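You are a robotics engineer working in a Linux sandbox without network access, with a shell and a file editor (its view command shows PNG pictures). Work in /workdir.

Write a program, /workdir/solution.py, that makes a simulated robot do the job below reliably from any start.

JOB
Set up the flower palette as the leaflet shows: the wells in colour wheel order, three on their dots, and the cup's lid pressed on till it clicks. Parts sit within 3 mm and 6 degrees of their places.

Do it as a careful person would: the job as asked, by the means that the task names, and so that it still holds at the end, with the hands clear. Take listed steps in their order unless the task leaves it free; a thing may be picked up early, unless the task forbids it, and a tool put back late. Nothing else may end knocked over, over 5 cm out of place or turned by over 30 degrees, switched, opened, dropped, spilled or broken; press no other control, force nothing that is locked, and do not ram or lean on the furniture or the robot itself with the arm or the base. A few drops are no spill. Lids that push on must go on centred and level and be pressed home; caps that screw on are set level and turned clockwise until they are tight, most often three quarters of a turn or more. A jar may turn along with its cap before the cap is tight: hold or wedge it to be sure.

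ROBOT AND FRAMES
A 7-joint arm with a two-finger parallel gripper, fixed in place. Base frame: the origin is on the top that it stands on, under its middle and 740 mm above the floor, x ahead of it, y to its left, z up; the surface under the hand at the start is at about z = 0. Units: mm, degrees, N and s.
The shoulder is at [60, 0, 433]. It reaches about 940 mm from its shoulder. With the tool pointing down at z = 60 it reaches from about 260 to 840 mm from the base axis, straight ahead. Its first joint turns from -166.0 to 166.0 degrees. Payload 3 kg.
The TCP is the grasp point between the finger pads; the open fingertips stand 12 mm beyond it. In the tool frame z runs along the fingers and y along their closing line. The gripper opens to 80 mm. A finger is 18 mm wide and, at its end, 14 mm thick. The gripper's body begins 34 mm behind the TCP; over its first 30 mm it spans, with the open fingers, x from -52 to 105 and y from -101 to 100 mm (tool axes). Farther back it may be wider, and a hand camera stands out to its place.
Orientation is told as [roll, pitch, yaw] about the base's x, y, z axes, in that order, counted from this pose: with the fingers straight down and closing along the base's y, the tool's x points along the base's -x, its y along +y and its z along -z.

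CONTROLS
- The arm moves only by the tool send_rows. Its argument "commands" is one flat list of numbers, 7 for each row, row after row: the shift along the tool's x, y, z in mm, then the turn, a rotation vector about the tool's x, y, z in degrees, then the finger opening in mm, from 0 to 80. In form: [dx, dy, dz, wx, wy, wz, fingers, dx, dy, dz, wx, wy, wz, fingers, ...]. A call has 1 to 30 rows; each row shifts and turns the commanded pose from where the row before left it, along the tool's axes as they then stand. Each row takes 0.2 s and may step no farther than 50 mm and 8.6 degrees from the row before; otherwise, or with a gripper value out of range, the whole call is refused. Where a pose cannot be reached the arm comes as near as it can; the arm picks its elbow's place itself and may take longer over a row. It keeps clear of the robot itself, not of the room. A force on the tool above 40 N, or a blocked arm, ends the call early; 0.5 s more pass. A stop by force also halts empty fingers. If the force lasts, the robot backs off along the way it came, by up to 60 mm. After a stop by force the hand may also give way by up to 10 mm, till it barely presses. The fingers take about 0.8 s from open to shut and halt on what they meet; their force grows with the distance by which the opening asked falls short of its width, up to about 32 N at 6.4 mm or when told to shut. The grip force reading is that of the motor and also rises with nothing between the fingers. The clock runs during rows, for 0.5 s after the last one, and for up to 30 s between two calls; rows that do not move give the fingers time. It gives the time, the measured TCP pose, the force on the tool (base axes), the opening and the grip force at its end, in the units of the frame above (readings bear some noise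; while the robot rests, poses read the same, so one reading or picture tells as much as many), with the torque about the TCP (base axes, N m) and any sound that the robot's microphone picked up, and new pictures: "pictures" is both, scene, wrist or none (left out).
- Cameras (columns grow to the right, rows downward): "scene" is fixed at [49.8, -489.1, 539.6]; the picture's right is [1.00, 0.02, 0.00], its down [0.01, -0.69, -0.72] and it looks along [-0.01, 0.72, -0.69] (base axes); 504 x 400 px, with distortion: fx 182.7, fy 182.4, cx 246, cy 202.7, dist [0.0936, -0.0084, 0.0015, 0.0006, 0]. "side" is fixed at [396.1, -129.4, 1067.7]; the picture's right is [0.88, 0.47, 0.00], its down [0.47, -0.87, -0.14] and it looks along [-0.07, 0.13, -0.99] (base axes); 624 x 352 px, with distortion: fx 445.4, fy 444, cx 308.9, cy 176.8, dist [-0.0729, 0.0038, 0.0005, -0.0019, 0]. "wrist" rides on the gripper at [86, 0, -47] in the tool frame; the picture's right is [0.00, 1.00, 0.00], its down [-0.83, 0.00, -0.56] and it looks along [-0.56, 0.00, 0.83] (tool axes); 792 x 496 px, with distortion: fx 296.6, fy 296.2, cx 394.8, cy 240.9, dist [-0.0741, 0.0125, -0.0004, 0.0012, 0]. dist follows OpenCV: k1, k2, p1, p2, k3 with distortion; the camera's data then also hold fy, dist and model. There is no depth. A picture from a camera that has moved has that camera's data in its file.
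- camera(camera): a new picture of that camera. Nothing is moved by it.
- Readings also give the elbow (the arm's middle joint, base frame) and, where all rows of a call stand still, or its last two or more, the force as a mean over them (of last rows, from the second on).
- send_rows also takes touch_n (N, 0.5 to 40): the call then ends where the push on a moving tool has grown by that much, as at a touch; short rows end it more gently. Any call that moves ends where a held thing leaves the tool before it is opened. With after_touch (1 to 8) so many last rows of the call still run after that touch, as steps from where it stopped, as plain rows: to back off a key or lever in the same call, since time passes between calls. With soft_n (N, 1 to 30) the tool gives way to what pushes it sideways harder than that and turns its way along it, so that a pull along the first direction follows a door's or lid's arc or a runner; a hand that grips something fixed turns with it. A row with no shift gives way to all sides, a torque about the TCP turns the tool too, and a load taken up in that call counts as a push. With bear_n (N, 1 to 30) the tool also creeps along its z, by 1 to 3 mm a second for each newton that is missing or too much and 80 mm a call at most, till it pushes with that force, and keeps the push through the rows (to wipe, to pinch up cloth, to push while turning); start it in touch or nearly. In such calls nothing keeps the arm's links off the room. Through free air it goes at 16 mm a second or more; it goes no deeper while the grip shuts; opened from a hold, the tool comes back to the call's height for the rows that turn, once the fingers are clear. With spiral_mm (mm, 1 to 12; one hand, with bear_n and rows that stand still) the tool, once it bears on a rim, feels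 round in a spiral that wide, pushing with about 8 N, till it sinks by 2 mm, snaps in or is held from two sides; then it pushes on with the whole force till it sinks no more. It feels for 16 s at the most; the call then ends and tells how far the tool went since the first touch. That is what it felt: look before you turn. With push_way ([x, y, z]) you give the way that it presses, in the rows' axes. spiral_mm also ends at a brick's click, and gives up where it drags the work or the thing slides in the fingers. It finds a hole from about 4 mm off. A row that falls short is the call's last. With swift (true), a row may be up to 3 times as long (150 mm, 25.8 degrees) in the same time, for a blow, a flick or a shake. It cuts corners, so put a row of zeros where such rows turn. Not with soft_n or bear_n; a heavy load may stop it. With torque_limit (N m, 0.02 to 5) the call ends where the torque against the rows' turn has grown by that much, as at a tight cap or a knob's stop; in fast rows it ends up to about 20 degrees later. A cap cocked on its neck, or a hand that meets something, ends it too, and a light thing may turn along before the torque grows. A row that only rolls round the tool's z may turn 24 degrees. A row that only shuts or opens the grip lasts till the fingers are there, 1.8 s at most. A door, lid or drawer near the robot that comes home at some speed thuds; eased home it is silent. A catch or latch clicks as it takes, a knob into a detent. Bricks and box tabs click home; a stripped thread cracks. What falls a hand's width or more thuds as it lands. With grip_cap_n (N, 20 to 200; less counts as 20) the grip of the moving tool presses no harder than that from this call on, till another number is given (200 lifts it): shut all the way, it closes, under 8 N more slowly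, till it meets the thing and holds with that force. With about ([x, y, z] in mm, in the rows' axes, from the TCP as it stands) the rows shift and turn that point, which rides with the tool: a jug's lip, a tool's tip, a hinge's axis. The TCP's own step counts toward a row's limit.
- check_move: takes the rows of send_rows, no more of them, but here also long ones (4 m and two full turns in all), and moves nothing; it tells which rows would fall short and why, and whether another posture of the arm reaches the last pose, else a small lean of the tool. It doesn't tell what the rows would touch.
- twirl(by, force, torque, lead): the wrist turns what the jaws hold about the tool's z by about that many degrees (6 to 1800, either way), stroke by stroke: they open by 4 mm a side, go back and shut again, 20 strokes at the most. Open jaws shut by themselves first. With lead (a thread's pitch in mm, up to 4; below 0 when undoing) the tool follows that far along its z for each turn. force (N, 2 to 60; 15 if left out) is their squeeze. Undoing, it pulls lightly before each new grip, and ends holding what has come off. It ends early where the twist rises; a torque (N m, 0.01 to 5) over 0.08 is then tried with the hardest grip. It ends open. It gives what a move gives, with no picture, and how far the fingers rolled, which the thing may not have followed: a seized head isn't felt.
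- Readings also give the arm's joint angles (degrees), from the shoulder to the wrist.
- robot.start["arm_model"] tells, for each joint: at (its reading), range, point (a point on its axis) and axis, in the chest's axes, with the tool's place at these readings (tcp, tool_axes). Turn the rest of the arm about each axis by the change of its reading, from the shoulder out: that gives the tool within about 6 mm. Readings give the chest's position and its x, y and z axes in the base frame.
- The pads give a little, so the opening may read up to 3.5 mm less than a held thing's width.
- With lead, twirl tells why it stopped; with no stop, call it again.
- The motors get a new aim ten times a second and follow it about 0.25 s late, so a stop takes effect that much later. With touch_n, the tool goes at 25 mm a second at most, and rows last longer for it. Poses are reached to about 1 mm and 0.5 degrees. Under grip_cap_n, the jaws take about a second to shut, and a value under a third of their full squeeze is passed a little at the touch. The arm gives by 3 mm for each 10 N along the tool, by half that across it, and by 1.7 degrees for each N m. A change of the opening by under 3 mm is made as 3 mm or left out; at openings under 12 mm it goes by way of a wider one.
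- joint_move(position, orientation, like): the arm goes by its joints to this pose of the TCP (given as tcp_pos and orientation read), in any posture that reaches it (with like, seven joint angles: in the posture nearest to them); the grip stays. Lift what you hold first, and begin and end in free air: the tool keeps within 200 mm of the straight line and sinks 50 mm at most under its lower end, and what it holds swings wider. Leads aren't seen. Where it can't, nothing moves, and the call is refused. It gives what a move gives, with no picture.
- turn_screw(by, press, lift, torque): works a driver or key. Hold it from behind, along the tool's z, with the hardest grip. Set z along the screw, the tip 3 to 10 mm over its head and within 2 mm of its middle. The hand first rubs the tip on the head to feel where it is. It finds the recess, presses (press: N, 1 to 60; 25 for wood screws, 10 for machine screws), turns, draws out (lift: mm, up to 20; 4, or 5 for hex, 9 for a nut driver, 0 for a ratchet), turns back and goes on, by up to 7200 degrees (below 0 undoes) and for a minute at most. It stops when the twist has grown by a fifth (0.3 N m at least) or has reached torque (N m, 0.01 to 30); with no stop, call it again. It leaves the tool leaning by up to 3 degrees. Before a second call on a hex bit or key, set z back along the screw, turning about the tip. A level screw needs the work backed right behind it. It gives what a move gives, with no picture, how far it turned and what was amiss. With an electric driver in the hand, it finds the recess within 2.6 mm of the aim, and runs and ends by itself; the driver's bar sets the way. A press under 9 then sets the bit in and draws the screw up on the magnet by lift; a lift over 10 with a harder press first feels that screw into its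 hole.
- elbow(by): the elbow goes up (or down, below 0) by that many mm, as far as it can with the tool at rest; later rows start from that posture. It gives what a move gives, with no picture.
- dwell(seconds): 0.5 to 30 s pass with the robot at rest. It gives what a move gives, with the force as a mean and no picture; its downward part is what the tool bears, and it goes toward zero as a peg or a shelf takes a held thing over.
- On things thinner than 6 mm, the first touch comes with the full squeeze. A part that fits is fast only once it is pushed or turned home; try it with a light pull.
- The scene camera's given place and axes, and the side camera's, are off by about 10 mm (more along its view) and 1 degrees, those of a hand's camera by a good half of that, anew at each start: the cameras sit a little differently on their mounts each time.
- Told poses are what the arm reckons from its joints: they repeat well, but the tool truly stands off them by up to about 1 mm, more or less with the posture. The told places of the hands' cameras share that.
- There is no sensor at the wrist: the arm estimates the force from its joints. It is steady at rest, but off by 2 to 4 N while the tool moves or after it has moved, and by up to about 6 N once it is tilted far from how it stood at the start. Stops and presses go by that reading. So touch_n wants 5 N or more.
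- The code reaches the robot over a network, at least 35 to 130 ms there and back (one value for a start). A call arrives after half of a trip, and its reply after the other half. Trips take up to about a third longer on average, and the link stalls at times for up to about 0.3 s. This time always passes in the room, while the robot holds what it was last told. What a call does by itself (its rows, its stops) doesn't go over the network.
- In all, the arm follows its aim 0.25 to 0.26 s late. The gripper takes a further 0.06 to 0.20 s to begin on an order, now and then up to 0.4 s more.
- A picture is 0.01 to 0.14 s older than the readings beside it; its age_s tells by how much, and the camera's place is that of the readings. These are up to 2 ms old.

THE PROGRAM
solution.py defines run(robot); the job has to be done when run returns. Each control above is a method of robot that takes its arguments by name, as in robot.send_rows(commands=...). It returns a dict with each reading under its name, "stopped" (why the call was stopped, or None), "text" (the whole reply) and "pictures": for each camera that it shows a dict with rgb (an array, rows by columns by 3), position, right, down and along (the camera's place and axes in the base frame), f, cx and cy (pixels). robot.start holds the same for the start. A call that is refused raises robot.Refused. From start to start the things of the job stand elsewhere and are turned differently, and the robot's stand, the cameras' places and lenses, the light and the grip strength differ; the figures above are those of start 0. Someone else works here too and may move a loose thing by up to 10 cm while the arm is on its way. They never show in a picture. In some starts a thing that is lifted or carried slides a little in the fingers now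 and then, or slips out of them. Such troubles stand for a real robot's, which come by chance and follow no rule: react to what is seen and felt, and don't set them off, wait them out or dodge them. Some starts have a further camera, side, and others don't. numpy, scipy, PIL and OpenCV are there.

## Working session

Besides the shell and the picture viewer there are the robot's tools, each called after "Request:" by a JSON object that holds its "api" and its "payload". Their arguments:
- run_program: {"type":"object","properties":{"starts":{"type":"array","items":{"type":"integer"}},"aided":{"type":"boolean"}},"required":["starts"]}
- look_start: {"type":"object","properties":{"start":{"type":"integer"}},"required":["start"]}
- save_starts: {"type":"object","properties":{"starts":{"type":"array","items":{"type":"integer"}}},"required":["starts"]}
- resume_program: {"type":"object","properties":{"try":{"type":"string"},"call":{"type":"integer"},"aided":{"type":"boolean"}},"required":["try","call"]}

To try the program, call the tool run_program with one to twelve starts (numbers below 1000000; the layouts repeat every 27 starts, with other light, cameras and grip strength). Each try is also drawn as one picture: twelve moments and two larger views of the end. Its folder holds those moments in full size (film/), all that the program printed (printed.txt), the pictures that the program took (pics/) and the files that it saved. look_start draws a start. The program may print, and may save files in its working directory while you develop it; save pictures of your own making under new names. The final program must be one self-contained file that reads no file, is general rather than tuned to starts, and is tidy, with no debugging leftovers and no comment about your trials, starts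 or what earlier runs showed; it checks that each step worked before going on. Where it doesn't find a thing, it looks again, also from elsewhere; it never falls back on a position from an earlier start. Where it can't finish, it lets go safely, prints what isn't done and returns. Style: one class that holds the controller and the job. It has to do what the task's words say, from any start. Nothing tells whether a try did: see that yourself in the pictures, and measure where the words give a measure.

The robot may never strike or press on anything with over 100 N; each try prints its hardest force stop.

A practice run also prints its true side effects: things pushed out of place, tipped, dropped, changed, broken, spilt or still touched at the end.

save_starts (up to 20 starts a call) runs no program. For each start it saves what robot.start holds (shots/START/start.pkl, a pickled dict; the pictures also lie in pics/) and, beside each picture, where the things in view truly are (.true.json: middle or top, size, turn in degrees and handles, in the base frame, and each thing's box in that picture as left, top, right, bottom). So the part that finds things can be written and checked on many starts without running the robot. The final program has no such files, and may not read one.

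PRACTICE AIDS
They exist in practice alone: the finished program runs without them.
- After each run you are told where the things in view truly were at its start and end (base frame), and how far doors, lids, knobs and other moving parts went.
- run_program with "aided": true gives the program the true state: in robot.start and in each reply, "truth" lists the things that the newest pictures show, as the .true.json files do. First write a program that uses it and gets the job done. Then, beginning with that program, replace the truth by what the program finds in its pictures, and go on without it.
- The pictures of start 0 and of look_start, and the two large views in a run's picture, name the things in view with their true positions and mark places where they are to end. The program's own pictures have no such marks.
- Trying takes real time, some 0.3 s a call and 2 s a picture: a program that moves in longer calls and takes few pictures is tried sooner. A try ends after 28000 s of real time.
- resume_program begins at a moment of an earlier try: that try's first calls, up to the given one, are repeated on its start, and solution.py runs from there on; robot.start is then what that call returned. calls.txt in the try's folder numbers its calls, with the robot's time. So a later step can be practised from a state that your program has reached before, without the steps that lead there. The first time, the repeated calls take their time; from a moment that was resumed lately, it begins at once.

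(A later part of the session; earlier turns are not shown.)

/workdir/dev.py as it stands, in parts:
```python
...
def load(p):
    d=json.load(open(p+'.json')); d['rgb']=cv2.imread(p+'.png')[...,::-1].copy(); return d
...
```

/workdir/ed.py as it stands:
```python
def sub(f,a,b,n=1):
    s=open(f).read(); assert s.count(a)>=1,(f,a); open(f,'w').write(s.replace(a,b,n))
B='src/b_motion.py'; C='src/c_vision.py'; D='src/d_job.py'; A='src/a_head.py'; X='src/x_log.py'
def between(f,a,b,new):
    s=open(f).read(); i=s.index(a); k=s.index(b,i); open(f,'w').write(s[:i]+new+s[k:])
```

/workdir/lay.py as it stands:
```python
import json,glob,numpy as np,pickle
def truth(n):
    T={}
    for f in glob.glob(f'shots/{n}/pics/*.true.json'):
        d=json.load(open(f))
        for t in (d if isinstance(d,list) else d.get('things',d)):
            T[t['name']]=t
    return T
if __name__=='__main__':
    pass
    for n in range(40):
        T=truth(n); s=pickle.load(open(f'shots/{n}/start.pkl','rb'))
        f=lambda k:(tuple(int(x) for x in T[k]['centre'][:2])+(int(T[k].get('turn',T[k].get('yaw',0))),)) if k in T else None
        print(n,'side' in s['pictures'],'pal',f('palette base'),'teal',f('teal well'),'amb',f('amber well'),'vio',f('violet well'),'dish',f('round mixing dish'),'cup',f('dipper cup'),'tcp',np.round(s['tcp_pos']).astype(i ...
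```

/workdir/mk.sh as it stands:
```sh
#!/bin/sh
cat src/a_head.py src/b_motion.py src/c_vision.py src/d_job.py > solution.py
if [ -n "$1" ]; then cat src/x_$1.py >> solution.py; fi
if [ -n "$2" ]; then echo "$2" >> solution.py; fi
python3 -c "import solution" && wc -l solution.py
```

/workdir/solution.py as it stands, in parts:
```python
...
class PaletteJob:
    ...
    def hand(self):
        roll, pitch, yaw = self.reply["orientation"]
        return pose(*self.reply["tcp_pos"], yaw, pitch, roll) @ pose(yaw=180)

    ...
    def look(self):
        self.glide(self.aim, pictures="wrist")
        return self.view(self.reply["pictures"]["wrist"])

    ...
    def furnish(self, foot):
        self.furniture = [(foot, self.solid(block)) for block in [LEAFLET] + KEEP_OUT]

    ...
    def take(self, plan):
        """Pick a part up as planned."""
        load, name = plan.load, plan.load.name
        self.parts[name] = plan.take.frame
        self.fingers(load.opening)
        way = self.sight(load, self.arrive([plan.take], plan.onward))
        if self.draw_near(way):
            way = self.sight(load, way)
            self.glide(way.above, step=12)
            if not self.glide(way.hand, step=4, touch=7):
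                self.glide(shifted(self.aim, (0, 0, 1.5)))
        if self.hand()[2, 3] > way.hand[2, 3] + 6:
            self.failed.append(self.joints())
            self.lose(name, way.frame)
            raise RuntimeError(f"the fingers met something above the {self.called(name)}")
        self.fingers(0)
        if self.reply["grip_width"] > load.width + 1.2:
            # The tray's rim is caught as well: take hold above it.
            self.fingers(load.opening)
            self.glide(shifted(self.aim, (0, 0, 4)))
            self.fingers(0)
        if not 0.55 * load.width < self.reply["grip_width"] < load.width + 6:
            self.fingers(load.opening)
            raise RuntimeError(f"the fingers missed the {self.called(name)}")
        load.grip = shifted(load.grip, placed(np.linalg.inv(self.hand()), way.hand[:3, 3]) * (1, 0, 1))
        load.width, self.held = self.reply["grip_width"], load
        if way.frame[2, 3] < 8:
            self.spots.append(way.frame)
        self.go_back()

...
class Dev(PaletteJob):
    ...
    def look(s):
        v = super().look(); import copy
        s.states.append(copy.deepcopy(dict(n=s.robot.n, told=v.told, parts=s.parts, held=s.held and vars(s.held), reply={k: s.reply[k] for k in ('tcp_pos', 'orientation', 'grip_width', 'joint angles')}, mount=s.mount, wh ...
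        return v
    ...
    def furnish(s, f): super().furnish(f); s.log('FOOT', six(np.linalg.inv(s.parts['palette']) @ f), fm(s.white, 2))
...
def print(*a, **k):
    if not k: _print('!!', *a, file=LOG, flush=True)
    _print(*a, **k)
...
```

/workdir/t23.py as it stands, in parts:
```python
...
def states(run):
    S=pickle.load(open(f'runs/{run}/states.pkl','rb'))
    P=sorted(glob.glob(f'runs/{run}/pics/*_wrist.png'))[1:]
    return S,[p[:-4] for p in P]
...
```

```bash
cd /workdir && awk '/lime well slipped/{f=1} f' runs/029_start12/log.txt | cut -c1-190 | head -70; cat shots/12/pics/*wrist.true.json | head -c 1500
```

```text
!! A step didn't work: the lime well slipped out of the fingers.
PLAN lime [9.0 -0.0 19.5 180.0 0.0 0.0] cost 56  0.1s
  352 s t478.6 [591.7 37.0 76.7] F [-0 0 -1] w48.3 q [4 38 0 126 0 16 71]   
  353 j t479.3 [591.7 37.0 76.7] F [-0 0 -1] w48.3 q [4 38 0 126 0 16 71]   
  355 s t480.1 [591.7 37.0 76.7] F [-0 0 -1] w48.3 q [4 38 0 126 0 16 71] {'pictures': 'wrist'}  
    match lime q0.00 d [3.3 -1.3 1.5 -2.0 -0.2 0.0] tilt 12 err [-6.8 15.7 1.5 1.3]
    spot lime [596.3 26.4 12.1 -75.0 -0.0 0.0] q0.42
  356 j t481.6 [589.2 43.7 207.4] F [-0 1 -1] w48.3 q [1 20 2 128 14 37 52]   
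  357 s t482.3 [589.1 43.7 206.9] F [-1 1 -1] w48.3 q [1 20 2 128 14 37 52] {'pictures': 'wrist'}  
    spot lime [597.2 25.3 8.3 -72.4 -0.0 0.0] q0.59
!! A step didn't work: the lime well was not where it had been.
PLAN lime [9.0 -0.0 19.5 180.0 0.0 0.0] cost 75  0.2s
  358 s t483.6 [589.1 43.7 206.9] F [-1 1 -1] w48.3 q [1 20 2 128 14 37 52]   
  359 j t484.9 [600.3 17.3 81.6] F [-1 2 -1] w48.3 q [4 38 -1 124 3 18 72]   
  361 s t485.7 [600.2 17.2 81.7] F [-1 2 -1] w48.3 q [4 38 -1 125 3 17 72] {'pictures': 'wrist'}  
    match lime q0.49 d [0.3 -0.1 2.4 -2.2 -0.4 -0.0] tilt 12 err [2.2 -1.1 6.7 -3.6]
    spot lime [596.7 26.5 11.9 -75.3 -0.0 -0.0] q0.41
  362 s t487.6 [599.5 16.0 55.4] F [0 2 -1] w48.3 q [4 42 -1 123 4 15 73] {'touch_n': 10}  
  363 s t488.3 [599.4 16.0 55.6] F [0 2 -1] w48.3 q [4 42 -1 123 4 15 73] {'pictures': 'wrist'}  
    match lime q0.42 d [-0.0 -0.1 0.6 -2.3 -0.0 -0.2] tilt 12 err [2.1 -1.0 7.3 -5.9]
  364 s t489.2 [599.2 16.0 55.8] F [-2 1 -2] w48.3 q [4 42 -2 123 5 15 75]   
  365 s t491.1 [599.1 16.0 30.3] F [-1 1 -1] w48.3 q [4 46 -2 121 5 13 74] {'touch_n': 7}  
  366 s t492.1 [599.2 16.0 30.3] F [-1 1 -1] w31.6 q [4 46 -2 121 5 13 74]   
  367 s t493.9 [599.1 15.9 82.4] F [-1 1 -1] w31.6 q [4 38 -2 125 5 17 73]   
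  368 s t494.6 [599.4 15.9 82.6] F [-1 1 -1] w31.6 q [4 38 -2 125 5 17 73] {'pictures': 'wrist'}  
    match lime q0.00 d [0.4 0.3 0.0 0.3 -0.0 -0.0] tilt 12 err [1.3 -1.5 7.6 -4.3]
    match lime q0.33 d [0.1 0.3 1.1 0.4 -1.2 0.2] tilt 12 err [1.2 -1.2 8.7 -4.2]
    match lime q0.00 d [1.5 0.3 -1.6 0.5 0.3 0.1] tilt 12 err [1.3 -1.2 5.9 -4.1]
    match lime q0.00 d [0.3 -0.3 -1.7 0.3 -2.0 0.1] tilt 12 err [1.2 -2.9 6.0 -4.3]
    match lime q0.00 d [0.2 0.4 0.8 -0.5 0.1 0.4] tilt 12 err [0.8 0.8 8.7 -5.1]
    match lime q0.34 d [-0.4 0.6 -1.1 0.0 -1.0 0.3] tilt 12 err [2.1 -3.3 6.7 -4.5]
    match lime q0.00 d [-0.2 0.7 3.7 0.2 -1.7 -0.1] tilt 12 err [1.6 -0.8 5.3 -4.4]
    match lime q0.00 d [0.4 0.3 -1.4 0.0 -2.9 0.1] tilt 12 err [1.0 -0.1 0.2 -4.6]
    match lime q0.00 d [1.3 0.3 1.8 0.1 2.0 0.1] tilt 12 err [1.8 -3.3 3.6 -4.5]
    match lime q0.00 d [0.1 0.4 -2.4 -0.3 -3.4 -0.1] tilt 12 err [0.6 1.8 -0.5 -4.9]
    match lime q0.34 d [-0.7 1.0 2.2 0.9 -1.2 -0.2] tilt 12 err [2.2 -2.1 3.9 -3.7]
    match lime q0.00 d [-0.3 -0.8 -0.1 0.2 2.9 -0.0] tilt 12 err [0.1 -1.1 -4.5 -4.4]
    match lime q0.00 d [-0.1 0.3 3.0 -0.2 -0.1 -0.2] tilt 12 err [1.0 -0.2 -1.3 -4.8]
    match lime q0.00 d [0.3 0.6 -0.5 0.2 -0.8 0.0] tilt 12 err [1.9 -2.5 -4.8 -4.4]
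    match lime q0.00 d [-0.4 0.7 1.8 -0.3 -1.7 -0.1] tilt 12 err [1.0 1.3 -2.3 -4.9]
    match lime q0.00 d [0.0 0.1 -3.5 0.3 0.2 0.0] tilt 12 err [1.9 -4.3 -7.5 -4.3]
    grip [11.8 -0.5 17.5 179.9 -15.0 0.3] true-in-hand [10.6 0.6 -10.6] tilt 12
!! A step didn't work: the lime well has slid in the fingers.
  369 j t496.9 [505.6 142.7 76.6] F [-1 -0 -2] w31.6 q [10 34 6 135 4 18 34]   
  370 j t498.4 [389.5 221.1 70.8] F [1 2 -2] w31.3 q [34 31 0 142 1 22 2]   
  372 s t500.2 [389.8 221.2 42.4] F [-0 1 -1] w31.3 q [34 36 0 140 1 19 2] {'touch_n': 10}  
  373 s t501.3 [390.2 221.4 33.3] F [0 1 -1] w31.3 q [34 37 0 139 1 18 2] {'touch_n': 9}  
  374 s t504.3 [390.6 221.4 18.9] F [0 -0 -1] w31.3 q [33 40 0 138 1 17 2] {'touch_n': 6} stopped in row 12: touch 
  375 s t505.2 [390.4 221.6 18.9] F [-0 -0 -1] w37.3 q [34 40 0 138 1 17 2]   
  376 s t506.8 [390.5 221.5 69.9] F [-0 1 0] w37.3 q [33 31 0 142 0 22 2]   
  377 s t507.6 [390.4 221.5 70.1] F [-0 1 0] w37.3 q [33 31 0 142 0 22 2] {'pictures': 'wrist'}  
    match lime q0.72 d [-0.1 -0.7 -1.2 1.2 -0.1 -0.6] tilt 0 err [1.6 0.0 0.2 -0.5]
DOWN lime [380.6 215.0 0.2 32.5 -0.1 -0.6]
PLAN lime [9.0 -0.0 19.5 180.0 0.0 0.0] cost 44  0.1s
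  378 s t508.7 [390.4 221.5 70.1] F [-0 1 0] w48.3 q [33 31 0 142 0 22 2]   
  379 j t510.2 [387.9 219.5 72.7] F [-0 1 -1] w48.3 q [34 30 -0 151 -0 -1 2]   
  381 s t511.0 [388.0 219.5 72.7] F [-1 1 -1] w48.3 q [34 30 -0 151 -0 -1 2] {'pictures': 'wrist'}  
    match lime q0.74 d [-0.0 0.2 0.1 0.0 -0.0 -0.1] tilt 0 err [1.5 0.2 0.3 -0.4]
  382 s t512.8 [388.3 220.1 44.6] F [-0 0 -2] w48.3 q [34 36 -0 148 -0 -4 2] {'touch_n': 10}  
  383 s t513.6 [388.3 220.1 44.8] F [-1 0 -2] w48.3 q [34 36 -0 148 -0 -4 2] {'pictures': 'wrist'}  
    match lime q0.69 d [0.5 -0.0 -0.3 -0.0 0.0 -0.3] tilt 0 err [1.9 0.4 -0.0 -0.4]
  384 s t514.4 [388.3 220.1 44.8] F [-1 0 -2] w48.3 q [34 36 -0 148 -0 -4 2]   
  385 s t516.3 [388.4 220.0 26.3] F [-0 0 1] w48.3 q [35 40 -0 146 -0 -6 2] {'touch_n': 7} stopped in row 7: touch 
  386 s t517.1 [388.2 220.0 27.2] F [-1 1 0] w48.3 q [34 40 -0 146 -0 -6 2]   
  387 s t518.6 [387.9 219.9 73.0] F [-0 1 -2] w48.3 q [34 30 -0 151 -0 -1 2]   
  388 j t520.9 [408.5 264.3 198.0] F [-1 0 -2] w48.3 q [38 18 2 131 -11 57 -12]   
  389 s t521.6 [408.6 264.3 198.2] F [-1 0 -2] w48.3 q [38 18 2 131 -11 57 -11] {'pictures': 'wrist'}  
    spot lime [380.4 215.3 -1.3 32.6 0.0 0.0] q0.74
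!! A step didn't work: the fingers met something above the lime well.
PLAN lime [9.0 0.0 19.5 0.0 0.0 0.0] cost 107  0.3s
{"time_s": 0.0, "things": [{"name": "palette base", "centre": [361.0, -60.0, 10.0], "size": [262.0, 262.0, 19.0], "yaw": -133.0, "tilt": 0, "foot_top_z": [0.0, 19.0], "box": [4, 44, 224, 250]}, {"name": "yellow well", "centre": [569.0, 145.0, 14.0], "size": [32.0, 56.0, 20.0], "yaw": -147.0, "tilt": 0, "foot_top_z": [4.0, 24.0], "box": [284, 276, 314, 301]}, {"name": "amber well", "centre": [52.0, -223.0, 14.0], "size": [32.0, 56.0, 20.0], "yaw": -128.0, "tilt": 0, "foot_top_z": [4.0, 24.0]}, {"name": "orange well", "centre": [483.0, 218.0, 14.0], "size": [32.0, 56.0, 20.0], "yaw": 116.0, "tilt": 0, "foot_top_z": [4.0, 24.0], "box": [321, 227, 350, 264]}, {"name": "red well", "centre": [578.0, 32.0, 14.0], "size": [32.0, 56.0, 20.0], "yaw": -136.0, "tilt": 0, "foot_top_z": [4.0, 24.0], "box": [217, 278, 245, 304]}, {"name": "rose well", "centre": [622.0, 197.0, 14.0], "size": [32.0, 56.0, 20.0], "yaw": -124.0, "tilt": 0, "foot_top_z": [4.0, 24.0], "box": [321, 296, 344, 325]}, {"name": "plum well", "centre": [682.0, 136.0, 14.0], "size": [32.0, 56.0, 20.0], "yaw": -137.0, "tilt": 0, "foot_top_z": [4.0, 24.0], "box": [292, 321, 318, 344]}, {"name": "violet well", "centre": [7.0, -281.0, 14.0], "size": [32.0, 56.0, 20.0], "yaw": -118.0, "tilt": 0, "foot_top_z": [4.0, 24.0]}, {"name": "ultramarine well", "centre": [561.0, 258.0, 14.0], "size": [32.0, 56.0, 20.0], "yaw": -138.0, "tilt": 0, "foot_top_z": [4.0, 24.0], "box": [353, 270, 382, 298]}, {"name": "sky blue well", "centre"
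```

```bash
cd /workdir && cat > res.py <<'E'
"""dev: build solution.py to go on from a saved state:  python3 res.py RUN CALL [names to forget]"""
import sys,pickle,subprocess,numpy as np
run,call=sys.argv[1],int(sys.argv[2])
S=pickle.load(open(f'runs/{run}/states.pkl','rb'))
s=[x for x in S if x['n']<=call][-1]
spots=[]
first={}
for x in S:
    if x['n']<=call and x['held'] and x['held']['name'] not in first: first[x['held']['name']]=x['parts'][x['held']['name']]
spots=[v.tolist() for v in first.values() if v[2,3]<8]
R=dict(parts={k:v.tolist() for k,v in s['parts'].items() if k not in sys.argv[3:]},mount=s['mount'].tolist(),white=s['white'].tolist(),foot=s['foot'].tolist(),home=sorted(s['home']),spots=spots)
subprocess.run(['./mk.sh','log'])
open('solution.py','a').write(f'''
R = {R!r}
def _survey(s):
    s.parts = {{k: np.array(v) for k, v in R['parts'].items()}}; s.mount = np.array(R['mount']); s.white = np.array(R['white'], np.float32)
    s.furnish(np.array(R['foot'])); s.home = set(R['home']); s.spots = [np.array(v) for v in R['spots']]
    s.opening = 60.0
    return [s.look()]
Dev.survey = _survey
Dev.make_room = lambda s, v: None
_init = Dev.__init__
def _i(s, robot):
    robot.start.setdefault('arm_model', dict(range={pickle.load(open('shots/0/start.pkl','rb'))['arm_model']['range']!r}))
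    _init(s, robot)
Dev.__init__ = _i
''')
print(s['n'],sorted(s['home']),len(spots))
E
python3 - <<'E'
from ed import *
sub(D,'''        if self.hand()[2, 3] > way.hand[2, 3] + 6:
''','''        # A finger may have come down on a tray's rim, which still leaves enough of the part to hold.
        if self.hand()[2, 3] > way.hand[2, 3] + max(6, 9.5 - way.frame[2, 3]):
''')
E
python3 res.py 029_start12 377 && python3 -c "import solution"; sed -n 370,380p runs/029_start12/calls.txt | cut -c1-150
```

```text
1349 solution.py
377 ['amber', 'dish', 'green', 'orange', 'plum', 'red', 'rose', 'sky blue', 'teal', 'ultramarine', 'violet', 'yellow'] 12
370 498.4 s joint_move
371 498.4 s check_move
372 500.2 s send_rows
373 501.3 s send_rows
374 504.3 s send_rows
375 505.2 s send_rows
376 506.8 s send_rows
377 507.6 s send_rows
378 508.7 s send_rows
379 510.2 s joint_move
380 510.2 s check_move
```

```bash
cd /workdir && grep -n "9.5 - way.frame" solution.py src/d_job.py && tail -12 solution.py | cut -c1-160 && ls runs | tail -3
```

```text
solution.py:1015:        if self.hand()[2, 3] > way.hand[2, 3] + max(6, 9.5 - way.frame[2, 3]):
src/d_job.py:287:        if self.hand()[2, 3] > way.hand[2, 3] + max(6, 9.5 - way.frame[2, 3]):
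def _survey(s):
    s.parts = {k: np.array(v) for k, v in R['parts'].items()}; s.mount = np.array(R['mount']); s.white = np.array(R['white'], np.float32)
    s.furnish(np.array(R['foot'])); s.home = set(R['home']); s.spots = [np.array(v) for v in R['spots']]
    s.opening = 60.0
    return [s.look()]
Dev.survey = _survey
Dev.make_room = lambda s, v: None
_init = Dev.__init__
def _i(s, robot):
    robot.start.setdefault('arm_model', dict(range=[[-164.0, 164.0], [-99.0, 99.0], [-164.0, 164.0], [6.0, 174.0], [-164.0, 164.0], [-33.0, 179.0], [-209.0, 119
    _init(s, robot)
Dev.__init__ = _i
029_start44
029_start46
029_start48
```

Request:
{"api": "resume_program", "payload": {"try": "029_start12", "call": 377, "aided": true}}

```text
start 12: the program ran to its end; ended at 609 s after 76 calls; force stops 0; side effects: none; picture: runs/030_start12/film.png
truly, at the start (base frame, mm): palette base middle [361.0, -60.0, 10.0], turned -133.0 degrees; yellow well middle [569.0, 145.0, 14.0], turned -147.0 degrees; amber well middle [52.0, -223.0, 14.0], turned -128.0 degrees; orange well middle [483.0, 218.0, 14.0], turned 116.0 degrees; red well middle [578.0, 32.0, 14.0], turned -136.0 degrees; rose well middle [622.0, 197.0, 14.0], turned -124.0 degrees; plum well middle [682.0, 136.0, 14.0], turned -137.0 degrees; violet well middle [7.0, -281.0, 14.0], turned -118.0 degrees; ultramarine well middle [561.0, 258.0, 14.0], turned -138.0 degrees; sky blue well middle [517.0, 93.0, 14.0], turned -126.0 degrees; teal well middle [98.0, -164.0, 14.0], turned -132.0 degrees; green well middle [378.0, 216.0, 10.0], turned -13.0 degrees; lime well middle [630.0, 84.0, 14.0], turned -140.0 degrees; round mixing dish middle [188.0, -262.0, 17.0], turned 52.0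 degrees; dipper cup middle [83.0, -331.0, 27.0], turned 52.0 degrees; dipper lid middle [149.0, -382.0, 17.0], turned 52.0 degrees
truly, at the end (base frame, mm): palette base middle [360.0, -60.0, 10.0], turned -133.0 degrees; yellow well middle [429.0, -124.0, 24.0], turned -133.0 degrees; amber well middle [388.0, -149.0, 24.0], turned -163.0 degrees; orange well middle [339.0, -152.0, 24.0], turned 167.0 degrees; red well middle [296.0, -128.0, 24.0], turned 137.0 degrees; rose well middle [270.0, -87.0, 24.0], turned 107.0 degrees; plum well middle [268.0, -38.0, 24.0], turned 77.0 degrees; violet well middle [292.0, 4.0, 24.0], turned 47.0 degrees; ultramarine well middle [334.0, 30.0, 24.0], turned 16.0 degrees; sky blue well middle [382.0, 32.0, 24.0], turned -14.0 degrees; teal well middle [425.0, 9.0, 24.0], turned -43.0 degrees; green well middle [450.0, -33.0, 24.0], turned -73.0 degrees; lime well middle [451.0, -81.0, 24.0], turned -103.0 degrees; round mixing dish middle [361.0, -60.0, 27.0], turned 99.0 degrees; dipper cup middle [360.0, -60.0, 41.0], turned 129.0 degrees; dipper lid middle [360.0, -60.0, 70.0], turned 136.0 degrees
The palette is set up.
t 608.7 calls 76
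```

```bash
cd /workdir && grep -v "match" runs/030_start12/log.txt | sed -n 1,32p | cut -c1-170
```

```text
FOOT [172.9 0.6 0.0 -3.1 0.1 0.2] [1.04 1.03 0.93]
  1 s t508.6 [390.2 221.4 70.5] F [-0 1 0] w60.2 q [33 31 0 142 0 22 2] {'pictures': 'wrist'}  
PLAN lime [9.0 -0.0 19.5 180.0 0.0 0.0] cost 46  0.2s
  2 s t509.8 [390.2 221.3 70.4] F [-0 1 0] w48.3 q [33 31 0 142 0 22 2]   
  3 j t511.1 [388.1 220.7 74.5] F [-1 0 0] w48.3 q [34 30 -0 151 0 -1 2]   
  5 s t511.9 [388.1 220.4 74.2] F [-1 0 0] w48.3 q [34 30 -0 151 0 -0 2] {'pictures': 'wrist'}  
  6 s t513.7 [388.6 219.7 44.3] F [-1 2 -2] w48.3 q [34 36 -0 148 -0 -4 1] {'touch_n': 10}  
  7 s t514.5 [388.5 219.6 44.4] F [-1 2 -2] w48.3 q [34 36 -0 148 -0 -4 1] {'pictures': 'wrist'}  
  8 s t515.3 [388.5 219.6 44.4] F [-1 2 -2] w48.3 q [34 36 -0 148 -0 -4 1]   
  9 s t517.3 [388.6 220.1 26.2] F [-1 1 0] w48.3 q [34 40 -0 146 -0 -6 2] {'touch_n': 7} stopped in row 7: touch 
  10 s t518.0 [388.4 219.8 27.8] F [-1 1 -1] w48.3 q [34 39 -0 146 -0 -6 1]   
  11 s t519.0 [388.4 219.8 27.8] F [-0 2 -1] w30.8 q [34 39 -0 146 -0 -6 1]   
  12 s t520.6 [388.2 219.6 72.3] F [-1 1 -2] w30.8 q [34 30 -0 151 -0 -1 1]   
  13 s t521.3 [388.2 219.7 72.6] F [-1 1 -1] w30.8 q [34 30 -0 151 -0 -1 1] {'pictures': 'wrist'}  
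    grip [8.6 -0.3 27.4 179.9 -0.1 -0.1] true-in-hand [10.2 -1.1 -17.6] tilt 0
  14 j t523.8 [454.9 77.3 83.8] F [-1 1 -2] w30.8 q [12 28 0 150 3 2 -1]   
  15 j t525.2 [460.6 -83.9 94.0] F [-1 0 -1] w30.8 q [-11 26 -0 150 2 4 -1]   
  17 s t526.8 [461.3 -84.1 93.8] F [-0 1 -2] w30.8 q [-11 27 -0 150 2 4 -0] {'pictures': 'wrist'}  
    grip [8.7 -1.1 27.4 179.7 -0.2 -0.1] true-in-hand [10.6 -0.7 -17.9] tilt 0
  18 s t528.9 [461.3 -84.6 66.4] F [-1 1 0] w30.8 q [-11 32 -0 148 2 1 -1] {'touch_n': 10}  
  19 s t529.7 [461.2 -84.6 66.1] F [-0 1 -0] w30.8 q [-11 32 -0 148 2 1 -1] {'pictures': 'wrist'}  
    grip [8.7 -0.6 27.3 179.7 -0.3 -0.1] true-in-hand [10.7 -1.2 -18.2] tilt 0
  20 s t530.8 [461.2 -84.6 65.9] F [-1 1 -1] w30.8 q [-11 32 -0 148 3 1 -0] {'touch_n': 10}  
  21 s t532.2 [461.8 -83.7 51.2] F [-0 1 -1] w30.8 q [-11 35 0 146 3 -1 -0] {'touch_n': 9}  
    goal [460.8 -84.4 41.3]
  22 s t534.5 [461.3 -83.9 41.7] F [-1 1 -2] w30.8 q [-11 37 0 145 3 -2 -0] {'touch_n': 6} stopped in row 9: touch 
INSERT lime [-0.4 -0.6 0.4 0.0 0.0 0.0]
  23 s t536.0 [461.3 -83.9 41.7] F [-1 1 -2] w36.7 q [-11 37 0 145 3 -2 -0]   
  24 s t537.7 [460.6 -83.3 93.7] F [-0 1 -1] w36.7 q [-11 26 -0 150 3 4 -0]   
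  25 s t538.5 [460.7 -83.4 93.6] F [-0 1 -1] w36.7 q [-11 27 -0 150 3 4 -0] {'pictures': 'wrist'}  
HOME lime True [-0.2 0.3 0.3 -0.2 -0.2 -0.1]
  26 j t540.6 [413.9 -80.3 177.8] F [0 1 -1] w36.7 q [-15 13 1 144 3 50 3]   
```

```bash
cd /workdir && ./mk.sh log && python3 mock.py 9 21 | tail -3
```

```text
1349 solution.py
== 21
The palette is set up.
  t 588 calls 375 pics 131 cpu 16 ['cal6', 'amber:via(-0,-25)', 'unreach', 'violet:via(-0,-25)', 'unreach', 'teal:via(-0,-25)']
```

Request:
{"api": "run_program", "payload": {"starts": [108,109,110,111,112,113,114,115]}}

```text
start 108: the program ran to its end; ended at 519 s after 393 calls; force stops 0; side effects: none; picture: runs/031_start108/film.png
truly, at the start (base frame, mm): palette base middle [354.0, -47.0, 10.0], turned -136.0 degrees; yellow well middle [581.0, 145.0, 14.0], turned -149.0 degrees; amber well middle [63.0, -219.0, 14.0], turned -133.0 degrees; orange well middle [470.0, 158.0, 14.0], turned -177.0 degrees; red well middle [586.0, 32.0, 14.0], turned -138.0 degrees; rose well middle [635.0, 196.0, 14.0], turned -126.0 degrees; plum well middle [694.0, 133.0, 14.0], turned -139.0 degrees; violet well middle [13.0, -273.0, 14.0], turned -123.0 degrees; ultramarine well middle [576.0, 258.0, 14.0], turned -140.0 degrees; sky blue well middle [527.0, 94.0, 14.0], turned -128.0 degrees; teal well middle [113.0, -164.0, 14.0], turned -137.0 degrees; green well middle [429.0, 286.0, 10.0], turned 73.0 degrees; lime well middle [640.0, 82.0, 14.0], turned -142.0 degrees; round mixing dish middle [194.0, -269.0, 17.0], turned 47.0 degrees; dipper cup middle [85.0, -329.0, 27.0], turned 47.0 degrees; dipper lid middle [146.0, -385.0, 17.0], turned 47.0 degrees
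truly, at the end (base frame, mm): palette base middle [354.0, -47.0, 10.0], turned -136.0 degrees; yellow well middle [419.0, -114.0, 24.0], turned -135.0 degrees; amber well middle [377.0, -139.0, 24.0], turned -166.0 degrees; orange well middle [329.0, -138.0, 24.0], turned 165.0 degrees; red well middle [287.0, -113.0, 24.0], turned 135.0 degrees; rose well middle [264.0, -71.0, 24.0], turned 105.0 degrees; plum well middle [264.0, -22.0, 24.0], turned 74.0 degrees; violet well middle [289.0, 20.0, 24.0], turned 44.0 degrees; ultramarine well middle [331.0, 43.0, 24.0], turned 14.0 degrees; sky blue well middle [380.0, 43.0, 24.0], turned -16.0 degrees; teal well middle [421.0, 18.0, 24.0], turned -46.0 degrees; green well middle [445.0, -24.0, 24.0], turned -76.0 degrees; lime well middle [444.0, -72.0, 24.0], turned -105.0 degrees; round mixing dish middle [354.0, -48.0, 27.0], turned 92.0 degrees; dipper cup middle [355.0, -49.0, 41.0], turned 127.0 degrees; dipper lid middle [355.0, -49.0, 70.0], turned 151.0 degrees
A step didn't work: the teal well slipped out of the fingers.
A step didn't work: the teal well stands differently than it seemed.
The palette is set up.
t 518.6 calls 393

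start 109: the program ran to its end; ended at 564 s after 402 calls; force stops 0; side effects: none; picture: runs/031_start109/film.png
truly, at the start (base frame, mm): palette base middle [280.0, 320.0, 10.0], turned -90.0 degrees; yellow well middle [304.0, 612.0, 14.0], turned -102.0 degrees; amber well middle [215.0, 14.0, 14.0], turned -91.0 degrees; orange well middle [104.0, 630.0, 10.0], turned -133.0 degrees; red well middle [390.0, 537.0, 14.0], turned -91.0 degrees; rose well middle [304.0, 686.0, 14.0], turned -79.0 degrees; plum well middle [390.0, 685.0, 14.0], turned -92.0 degrees; violet well middle [214.0, -60.0, 14.0], turned -81.0 degrees; ultramarine well middle [218.0, 686.0, 14.0], turned -93.0 degrees; sky blue well middle [304.0, 538.0, 14.0], turned -81.0 degrees; teal well middle [216.0, 88.0, 14.0], turned -95.0 degrees; green well middle [124.0, 562.0, 10.0], turned -93.0 degrees; lime well middle [390.0, 611.0, 14.0], turned -95.0 degrees; round mixing dish middle [347.0, 65.0, 17.0], turned 89.0 degrees; dipper cup middle [305.0, -53.0, 27.0], turned 89.0 degrees; dipper lid middle [388.0, -54.0, 17.0], turned 89.0 degrees
truly, at the end (base frame, mm): palette base middle [280.0, 320.0, 10.0], turned -90.0 degrees; yellow well middle [373.0, 320.0, 24.0], turned -90.0 degrees; amber well middle [361.0, 272.0, 24.0], turned -120.0 degrees; orange well middle [327.0, 239.0, 24.0], turned -150.0 degrees; red well middle [280.0, 226.0, 24.0], turned -180.0 degrees; rose well middle [233.0, 239.0, 24.0], turned 150.0 degrees; plum well middle [198.0, 273.0, 24.0], turned 121.0 degrees; violet well middle [186.0, 320.0, 24.0], turned 89.0 degrees; ultramarine well middle [199.0, 367.0, 24.0], turned 61.0 degrees; sky blue well middle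 [232.0, 401.0, 24.0], turned 30.0 degrees; teal well middle [280.0, 413.0, 24.0], turned 0.0 degrees; green well middle [327.0, 401.0, 24.0], turned -30.0 degrees; lime well middle [361.0, 368.0, 24.0], turned -60.0 degrees; round mixing dish middle [280.0, 320.0, 27.0], turned 119.0 degrees; dipper cup middle [280.0, 321.0, 41.0], turned 151.0 degrees; dipper lid middle [280.0, 321.0, 70.0], turned 150.0 degrees
A step didn't work: the cup was not where it had been.
The palette is set up.
t 563.5 calls 402

start 110: the program ran to its end; ended at 533 s after 397 calls; force stops 0; side effects: none; picture: runs/031_start110/film.png
truly, at the start (base frame, mm): palette base middle [302.0, -131.0, 10.0], turned -135.0 degrees; yellow well middle [499.0, 74.0, 14.0], turned -147.0 degrees; amber well middle [10.0, -235.0, 14.0], turned -139.0 degrees; orange well middle [338.0, 169.0, 10.0], turned 130.0 degrees; red well middle [507.0, -39.0, 14.0], turned -136.0 degrees; rose well middle [551.0, 126.0, 14.0], turned -124.0 degrees; plum well middle [612.0, 66.0, 14.0], turned -137.0 degrees; violet well middle [-46.0, -284.0, 14.0], turned -129.0 degrees; ultramarine well middle [490.0, 187.0, 14.0], turned -138.0 degrees; sky blue well middle [446.0, 22.0, 14.0], turned -126.0 degrees; teal well middle [67.0, -187.0, 14.0], turned -143.0 degrees; green well middle [410.0, 230.0, 10.0], turned 81.0 degrees; lime well middle [559.0, 13.0, 14.0], turned -140.0 degrees; round mixing dish middle [135.0, -301.0, 17.0], turned 41.0 degrees; dipper cup middle [19.0, -347.0, 27.0], turned 41.0 degrees; dipper lid middle [73.0, -411.0, 17.0], turned 41.0 degrees
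truly, at the end (base frame, mm): palette base middle [302.0, -131.0, 10.0], turned -135.0 degrees; yellow well middle [368.0, -197.0, 24.0], turned -135.0 degrees; amber well middle [326.0, -221.0, 24.0], turned -165.0 degrees; orange well middle [278.0, -222.0, 24.0], turned 165.0 degrees; red well middle [236.0, -197.0, 24.0], turned 135.0 degrees; rose well middle [210.0, -155.0, 24.0], turned 105.0 degrees; plum well middle [210.0, -106.0, 24.0], turned 75.0 degrees; violet well middle [235.0, -65.0, 24.0], turned 45.0 degrees; ultramarine well middle [277.0, -40.0, 24.0], turned 16.0 degrees; sky blue well middle [325.0, -40.0, 24.0], turned -14.0 degrees; teal well middle [368.0, -64.0, 24.0], turned -45.0 degrees; green well middle [392.0, -106.0, 24.0], turned -75.0 degrees; lime well middle [392.0, -155.0, 24.0], turned -105.0 degrees; round mixing dish middle [303.0, -130.0, 27.0], turned 86.0 degrees; dipper cup middle [302.0, -131.0, 41.0], turned 114.0 degrees; dipper lid middle [302.0, -131.0, 70.0], turned 145.0 degrees
A step didn't work: the dish was not where it had been.
A step didn't work: the sky blue well stands differently than it seemed.
The palette is set up.
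t 532.6 calls 397

start 111: the program ran to its end; ended at 511 s after 376 calls; force stops 0; side effects: none; picture: runs/031_start111/film.png
truly, at the start (base frame, mm): palette base middle [354.0, -43.0, 10.0], turned -135.0 degrees; yellow well middle [569.0, 145.0, 14.0], turned -147.0 degrees; amber well middle [95.0, -208.0, 14.0], turned -138.0 degrees; orange well middle [443.0, 290.0, 10.0], turned 172.0 degrees; red well middle [578.0, 32.0, 14.0], turned -136.0 degrees; rose well middle [622.0, 197.0, 14.0], turned -124.0 degrees; plum well middle [682.0, 136.0, 14.0], turned -137.0 degrees; violet well middle [40.0, -258.0, 14.0], turned -128.0 degrees; ultramarine well middle [561.0, 258.0, 14.0], turned -138.0 degrees; sky blue well middle [517.0, 93.0, 14.0], turned -126.0 degrees; teal well middle [150.0, -158.0, 14.0], turned -142.0 degrees; green well middle [444.0, 164.0, 14.0], turned 43.0 degrees; lime well middle [630.0, 84.0, 14.0], turned -140.0 degrees; round mixing dish middle [222.0, -270.0, 17.0], turned 42.0 degrees; dipper cup middle [108.0, -320.0, 27.0], turned 42.0 degrees; dipper lid middle [164.0, -381.0, 17.0], turned 42.0 degrees
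truly, at the end (base frame, mm): palette base middle [354.0, -43.0, 10.0], turned -135.0 degrees; yellow well middle [420.0, -108.0, 24.0], turned -135.0 degrees; amber well middle [378.0, -134.0, 24.0], turned -165.0 degrees; orange well middle [329.0, -134.0, 24.0], turned 165.0 degrees; red well middle [287.0, -109.0, 24.0], turned 135.0 degrees; rose well middle [262.0, -68.0, 24.0], turned 105.0 degrees; plum well middle [263.0, -19.0, 24.0], turned 75.0 degrees; violet well middle [287.0, 23.0, 24.0], turned 45.0 degrees; ultramarine well middle [329.0, 48.0, 24.0], turned 16.0 degrees; sky blue well middle [378.0, 48.0, 24.0], turned -14.0 degrees; teal well middle [419.0, 24.0, 24.0], turned -45.0 degrees; green well middle [445.0, -18.0, 24.0], turned -75.0 degrees; lime well middle [444.0, -67.0, 24.0], turned -105.0 degrees; round mixing dish middle [354.0, -42.0, 27.0], turned 88.0 degrees; dipper cup middle [354.0, -42.0, 41.0], turned 117.0 degrees; dipper lid middle [354.0, -42.0, 70.0], turned 147.0 degrees
The palette is set up.
t 511.4 calls 376

start 112: the program ran to its end; ended at 558 s after 408 calls; force stops 0; side effects: none; picture: runs/031_start112/film.png
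truly, at the start (base frame, mm): palette base middle [280.0, 120.0, 10.0], turned -90.0 degrees; yellow well middle [300.0, 405.0, 14.0], turned -102.0 degrees; amber well middle [172.0, -180.0, 14.0], turned -97.0 degrees; orange well middle [214.0, 360.0, 14.0], turned 151.0 degrees; red well middle [386.0, 331.0, 14.0], turned -91.0 degrees; rose well middle [300.0, 479.0, 14.0], turned -79.0 degrees; plum well middle [386.0, 479.0, 14.0], turned -92.0 degrees; violet well middle [163.0, -253.0, 14.0], turned -87.0 degrees; ultramarine well middle [214.0, 479.0, 14.0], turned -93.0 degrees; sky blue well middle [300.0, 331.0, 14.0], turned -81.0 degrees; teal well middle [181.0, -106.0, 14.0], turned -101.0 degrees; green well middle [107.0, 379.0, 10.0], turned -107.0 degrees; lime well middle [386.0, 405.0, 14.0], turned -95.0 degrees; round mixing dish middle [308.0, -144.0, 17.0], turned 83.0 degrees; dipper cup middle [254.0, -256.0, 27.0], turned 83.0 degrees; dipper lid middle [337.0, -266.0, 17.0], turned 83.0 degrees
truly, at the end (base frame, mm): palette base middle [302.0, 120.0, 10.0], turned -90.0 degrees; yellow well middle [395.0, 120.0, 24.0], turned -90.0 degrees; amber well middle [383.0, 72.0, 24.0], turned -121.0 degrees; orange well middle [348.0, 39.0, 24.0], turned -150.0 degrees; red well middle [302.0, 26.0, 24.0], turned -180.0 degrees; rose well middle [255.0, 39.0, 24.0], turned 150.0 degrees; plum well middle [221.0, 72.0, 24.0], turned 120.0 degrees; violet well middle [208.0, 120.0, 24.0], turned 90.0 degrees; ultramarine well middle [221.0, 168.0, 24.0], turned 60.0 degrees; sky blue well middle [255.0, 201.0, 24.0], turned 31.0 degrees; teal well middle [302.0, 213.0, 24.0], turned 0.0 degrees; green well middle [349.0, 201.0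, 24.0], turned -30.0 degrees; lime well middle [383.0, 166.0, 24.0], turned -60.0 degrees; round mixing dish middle [302.0, 120.0, 27.0], turned 143.0 degrees; dipper cup middle [303.0, 120.0, 41.0], turned 173.0 degrees; dipper lid middle [303.0, 120.0, 70.0], turned 23.0 degrees
The palette is set up.
t 557.8 calls 408

start 113: the program ran to its end; ended at 536 s after 408 calls; force stops 0; side effects: none; picture: runs/031_start113/film.png
truly, at the start (base frame, mm): palette base middle [363.0, -42.0, 10.0], turned -136.0 degrees; yellow well middle [569.0, 145.0, 14.0], turned -147.0 degrees; amber well middle [98.0, -198.0, 14.0], turned -140.0 degrees; orange well middle [377.0, 233.0, 10.0], turned -39.0 degrees; red well middle [578.0, 32.0, 14.0], turned -136.0 degrees; rose well middle [622.0, 197.0, 14.0], turned -124.0 degrees; plum well middle [682.0, 136.0, 14.0], turned -137.0 degrees; violet well middle [41.0, -245.0, 14.0], turned -130.0 degrees; ultramarine well middle [561.0, 258.0, 14.0], turned -138.0 degrees; sky blue well middle [517.0, 93.0, 14.0], turned -126.0 degrees; teal well middle [155.0, -151.0, 14.0], turned -144.0 degrees; green well middle [456.0, 153.0, 14.0], turned -127.0 degrees; lime well middle [630.0, 84.0, 14.0], turned -140.0 degrees; round mixing dish middle [222.0, -266.0, 17.0], turned 40.0 degrees; dipper cup middle [106.0, -310.0, 27.0], turned 40.0 degrees; dipper lid middle [159.0, -374.0, 17.0], turned 40.0 degrees
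truly, at the end (base frame, mm): palette base middle [363.0, -42.0, 10.0], turned -136.0 degrees; yellow well middle [428.0, -109.0, 24.0], turned -135.0 degrees; amber well middle [385.0, -133.0, 24.0], turned -166.0 degrees; orange well middle [337.0, -133.0, 24.0], turned 164.0 degrees; red well middle [295.0, -108.0, 24.0], turned 133.0 degrees; rose well middle [272.0, -65.0, 24.0], turned 104.0 degrees; plum well middle [272.0, -16.0, 24.0], turned 74.0 degrees; violet well middle [298.0, 25.0, 24.0], turned 44.0 degrees; ultramarine well middle [340.0, 48.0, 24.0], turned 14.0 degrees; sky blue well middle [389.0, 49.0, 24.0], turned -16.0 degrees; teal well middle [430.0, 23.0, 24.0], turned -46.0 degrees; green well middle [454.0, -20.0, 24.0], turned -76.0 degrees; lime well middle [453.0, -68.0, 24.0], turned -106.0 degrees; round mixing dish middle [363.0, -42.0, 27.0], turned 84.0 degrees; dipper cup middle [363.0, -42.0, 41.0], turned 114.0 degrees; dipper lid middle [363.0, -42.0, 70.0], turned 144.0 degrees
A step didn't work: the red well slipped out of the fingers.
A step didn't work: the teal well slipped out of the fingers.
The palette is set up.
t 535.9 calls 408

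start 114: the program ran to its end; ended at 901 s after 554 calls; force stops 0; side effects: none; picture: runs/031_start114/film.png
truly, at the start (base frame, mm): palette base middle [388.0, -14.0, 10.0], turned -134.0 degrees; yellow well middle [605.0, 180.0, 14.0], turned -147.0 degrees; amber well middle [117.0, -167.0, 14.0], turned -133.0 degrees; orange well middle [488.0, 328.0, 10.0], turned -64.0 degrees; red well middle [613.0, 67.0, 14.0], turned -136.0 degrees; rose well middle [657.0, 233.0, 14.0], turned -124.0 degrees; plum well middle [718.0, 172.0, 14.0], turned -137.0 degrees; violet well middle [67.0, -222.0, 14.0], turned -123.0 degrees; ultramarine well middle [596.0, 293.0, 14.0], turned -138.0 degrees; sky blue well middle [552.0, 128.0, 14.0], turned -126.0 degrees; teal well middle [167.0, -113.0, 14.0], turned -137.0 degrees; green well middle [491.0, 189.0, 14.0], turned -127.0 degrees; lime well middle [665.0, 120.0, 14.0], turned -140.0 degrees; round mixing dish middle [248.0, -218.0, 17.0], turned 47.0 degrees; dipper cup middle [139.0, -277.0, 27.0], turned 47.0 degrees; dipper lid middle [200.0, -334.0, 17.0], turned 47.0 degrees
truly, at the end (base frame, mm): palette base middle [388.0, -14.0, 10.0], turned -134.0 degrees; yellow well middle [454.0, -79.0, 24.0], turned -135.0 degrees; amber well middle [413.0, -104.0, 24.0], turned -164.0 degrees; orange well middle [492.0, 93.0, 16.0], turned -37.0 degrees; red well middle [322.0, -81.0, 24.0], turned 136.0 degrees; rose well middle [297.0, -40.0, 24.0], turned 106.0 degrees; plum well middle [296.0, 10.0, 24.0], turned 76.0 degrees; violet well middle [320.0, 51.0, 24.0], turned 46.0 degrees; ultramarine well middle [362.0, 76.0, 24.0], turned 16.0 degrees; sky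 blue well middle [411.0, 78.0, 24.0], turned -14.0 degrees; teal well middle [453.0, 54.0, 24.0], turned -44.0 degrees; green well middle [477.0, 12.0, 24.0], turned -74.0 degrees; lime well middle [479.0, -37.0, 24.0], turned -104.0 degrees; round mixing dish middle [388.0, -14.0, 27.0], turned 93.0 degrees; dipper cup middle [388.0, -14.0, 41.0], turned 93.0 degrees; dipper lid middle [388.0, -14.0, 70.0], turned 123.0 degrees
A step didn't work: the yellow well slipped out of the fingers.
A step didn't work: the yellow well was not where it had been.
A step didn't work: the orange well slipped out of the fingers.
A step didn't work: the orange well was not where it had been.
Not in place: orange well.
t 901.4 calls 554

start 115: the program ran to its end; ended at 544 s after 406 calls; force stops 0; side effects: none; picture: runs/031_start115/film.png
truly, at the start (base frame, mm): palette base middle [304.0, 119.0, 10.0], turned -86.0 degrees; yellow well middle [300.0, 405.0, 14.0], turned -102.0 degrees; amber well middle [198.0, -174.0, 14.0], turned -108.0 degrees; orange well middle [96.0, 429.0, 10.0], turned -87.0 degrees; red well middle [386.0, 331.0, 14.0], turned -91.0 degrees; rose well middle [300.0, 479.0, 14.0], turned -79.0 degrees; plum well middle [386.0, 479.0, 14.0], turned -92.0 degrees; violet well middle [175.0, -244.0, 14.0], turned -98.0 degrees; ultramarine well middle [214.0, 479.0, 14.0], turned -93.0 degrees; sky blue well middle [300.0, 331.0, 14.0], turned -81.0 degrees; teal well middle [221.0, -103.0, 14.0], turned -112.0 degrees; green well middle [106.0, 352.0, 10.0], turned -64.0 degrees; lime well middle [386.0, 405.0, 14.0], turned -95.0 degrees; round mixing dish middle [339.0, -164.0, 17.0], turned 72.0 degrees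; dipper cup middle [264.0, -264.0, 27.0], turned 72.0 degrees; dipper lid middle [343.0, -290.0, 17.0], turned 72.0 degrees
truly, at the end (base frame, mm): palette base middle [305.0, 119.0, 10.0], turned -86.0 degrees; yellow well middle [398.0, 125.0, 24.0], turned -87.0 degrees; amber well middle [389.0, 77.0, 24.0], turned -117.0 degrees; orange well middle [357.0, 41.0, 24.0], turned -146.0 degrees; red well middle [311.0, 26.0, 24.0], turned -176.0 degrees; rose well middle [263.0, 35.0, 24.0], turned 154.0 degrees; plum well middle [227.0, 68.0, 24.0], turned 124.0 degrees; violet well middle [211.0, 113.0, 24.0], turned 93.0 degrees; ultramarine well middle [221.0, 161.0, 24.0], turned 63.0 degrees; sky blue well middle [253.0, 197.0, 24.0], turned 33.0 degrees; teal well middle [299.0, 213.0, 24.0], turned 4.0 degrees; green well middle [346.0, 203.0, 24.0], turned -26.0 degrees; lime well middle [383.0, 171.0, 24.0], turned -56.0 degrees; round mixing dish middle [304.0, 119.0, 27.0], turned 136.0 degrees; dipper cup middle [304.0, 119.0, 41.0], turned 165.0 degrees; dipper lid middle [304.0, 119.0, 70.0], turned -164.0 degrees
A step didn't work: the green well slipped out of the fingers.
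A step didn't work: the green well was not where it had been.
The palette is set up.
t 543.7 calls 406
```

```bash
cd /workdir && awk '/PLAN orange/{f=1} f' runs/031_start114/log.txt | cut -c1-170 | head -50; grep -n '!!' runs/031_start114/log.txt
```

```text
PLAN orange [9.0 -0.0 19.5 180.0 0.0 0.0] cost 119  0.4s
  102 s t142.7 [416.4 -117.0 88.5] F [-1 2 -1] w48.1 q [-28 28 4 141 36 37 16]   
  103 j t145.5 [495.9 332.0 72.7] F [0 0 -2] w48.1 q [35 40 2 122 -4 18 13]   
  105 s t146.5 [496.1 331.6 72.8] F [0 0 -1] w48.1 q [35 40 2 122 -4 18 13] {'pictures': 'wrist'}  
    match orange q0.80 d [0.3 -0.2 -0.3 0.3 -0.0 0.0] 
  106 s t148.3 [496.5 331.7 44.3] F [-0 -1 0] w48.1 q [35 44 1 120 -4 15 14] {'touch_n': 10}  
  107 s t149.2 [496.5 331.7 44.5] F [-0 -1 0] w48.1 q [35 44 2 120 -4 15 14] {'pictures': 'wrist'}  
    match orange q0.73 d [0.2 0.0 -0.1 -0.3 -0.2 0.2] 
  108 s t150.0 [496.5 331.7 44.5] F [-0 -2 -0] w48.1 q [35 44 2 120 -4 15 14]   
  109 s t152.1 [496.8 331.6 18.9] F [0 -0 -2] w48.1 q [35 48 1 118 -4 13 14] {'touch_n': 7}  
  110 s t153.3 [496.7 331.5 18.8] F [0 -0 -1] w31.4 q [35 48 1 118 -4 13 14]   
  111 s t155.1 [496.3 331.7 72.8] F [0 1 -2] w31.4 q [35 40 2 122 -4 17 14]   
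  112 s t155.9 [496.4 331.7 72.6] F [1 1 -2] w31.4 q [35 40 2 122 -4 17 14] {'pictures': 'wrist'}  
    match orange q0.59 d [0.5 -0.3 0.0 -0.2 -0.0 -0.0] 
    match orange q0.59 d [0.0 -0.3 0.4 -0.2 0.0 0.0] 
    match orange q0.52 d [0.9 -0.4 0.6 -0.4 -6.1 -0.0] 
    match orange q0.48 d [-1.5 -0.4 3.6 0.2 3.7 0.2] 
    match orange q0.00 d [-0.1 -0.6 -0.0 -0.2 -0.7 0.1] 
    match orange q0.00 d [-0.5 -0.4 -3.6 -0.4 1.7 0.1] 
    match orange q0.41 d [1.1 -0.1 3.3 0.0 2.6 -0.1] 
    match orange q0.39 d [1.4 -0.1 3.7 0.1 -4.1 -0.1] 
    match orange q0.00 d [-0.1 -0.5 1.8 0.6 1.5 -0.1] 
    match orange q0.00 d [0.1 -0.6 -2.4 -0.2 0.2 -0.1] 
    match orange q0.00 d [-0.1 -0.4 -1.6 0.8 -3.2 -0.3] 
    match orange q0.00 d [-0.1 -0.5 -2.9 -0.2 -4.1 0.1] 
    match orange q0.00 d [-0.7 -0.8 -4.7 -0.4 -4.9 -0.2] 
    match orange q0.00 d [-0.6 -0.5 -1.1 0.1 -0.4 0.0] 
    match orange q0.00 d [-0.4 -0.4 3.2 -0.2 -0.5 0.0] 
    match orange q0.00 d [0.7 -0.6 2.6 0.0 -0.7 -0.2] 
    grip [8.5 0.3 18.8 -179.8 -0.0 -0.0] None
  113 j t158.0 [496.3 79.7 77.6] F [-1 0 -1] w0.0 q [9 32 1 143 -2 5 46]  the held thing left the tool 
!! A step didn't work: the orange well slipped out of the fingers.
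PLAN orange [0.0 -0.0 19.5 -110.0 0.0 0.0] cost 172 via 1.3s
  114 s t160.8 [497.0 80.2 78.0] F [-0 0 -2] w68.5 q [9 32 1 143 -2 5 46]   
  115 j t163.0 [489.2 84.5 76.3] F [0 0 -1] w68.5 q [6 32 2 144 -14 5 -14]   
  117 s t164.0 [489.3 84.4 76.2] F [1 -0 -1] w68.5 q [6 32 2 144 -14 5 -14] {'pictures': 'wrist'}  
    match orange q0.00 d [-2.1 4.3 -2.7 -0.3 -0.0 0.5] 
  118 j t165.7 [491.0 84.6 207.4] F [1 0 -0] w68.5 q [3 10 8 142 1 37 10]   
  119 s t166.6 [491.0 84.1 207.3] F [1 0 -0] w68.5 q [3 10 7 142 1 37 10] {'pictures': 'wrist'}  
    spot red [613.4 66.9 3.9 -45.8 -0.0 0.0] q0.66
    spot plum [720.4 172.7 2.3 -46.9 0.0 0.0] q0.58
    spot ultramarine [596.9 294.6 3.2 -48.2 0.0 0.0] q0.57
    spot sky blue [552.2 127.8 4.4 -35.6 0.0 0.0] q0.67
    spot green [491.7 189.3 2.7 -36.9 0.0 0.0] q0.61
    spot lime [667.1 119.7 2.4 -50.4 0.0 0.0] q0.58
  120 j t168.4 [581.0 84.9 206.8] F [-0 1 -1] w68.5 q [6 22 4 124 -6 44 -11]   
  121 s t169.2 [580.7 85.0 207.1] F [0 -0 -1] w68.5 q [6 21 4 125 -6 44 -11] {'pictures': 'wrist'}  
    spot rose [657.8 233.3 3.2 -33.0 0.0 0.0] q0.56
  122 j t171.1 [490.4 174.2 207.3] F [1 -0 -2] w68.5 q [15 13 6 138 6 37 26]   
  123 s t171.9 [490.7 173.9 207.2] F [0 -0 -2] w68.5 q [15 13 6 138 6 37 26] {'pictures': 'wrist'}  
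86:!! A step didn't work: the yellow well slipped out of the fingers.
108:!! A step didn't work: the yellow well was not where it had been.
302:!! A step didn't work: the orange well slipped out of the fingers.
361:!! A step didn't work: the orange well was not where it had been.
1058:!! Not in place: orange well.
1059:!! t 901.4 calls 554
```

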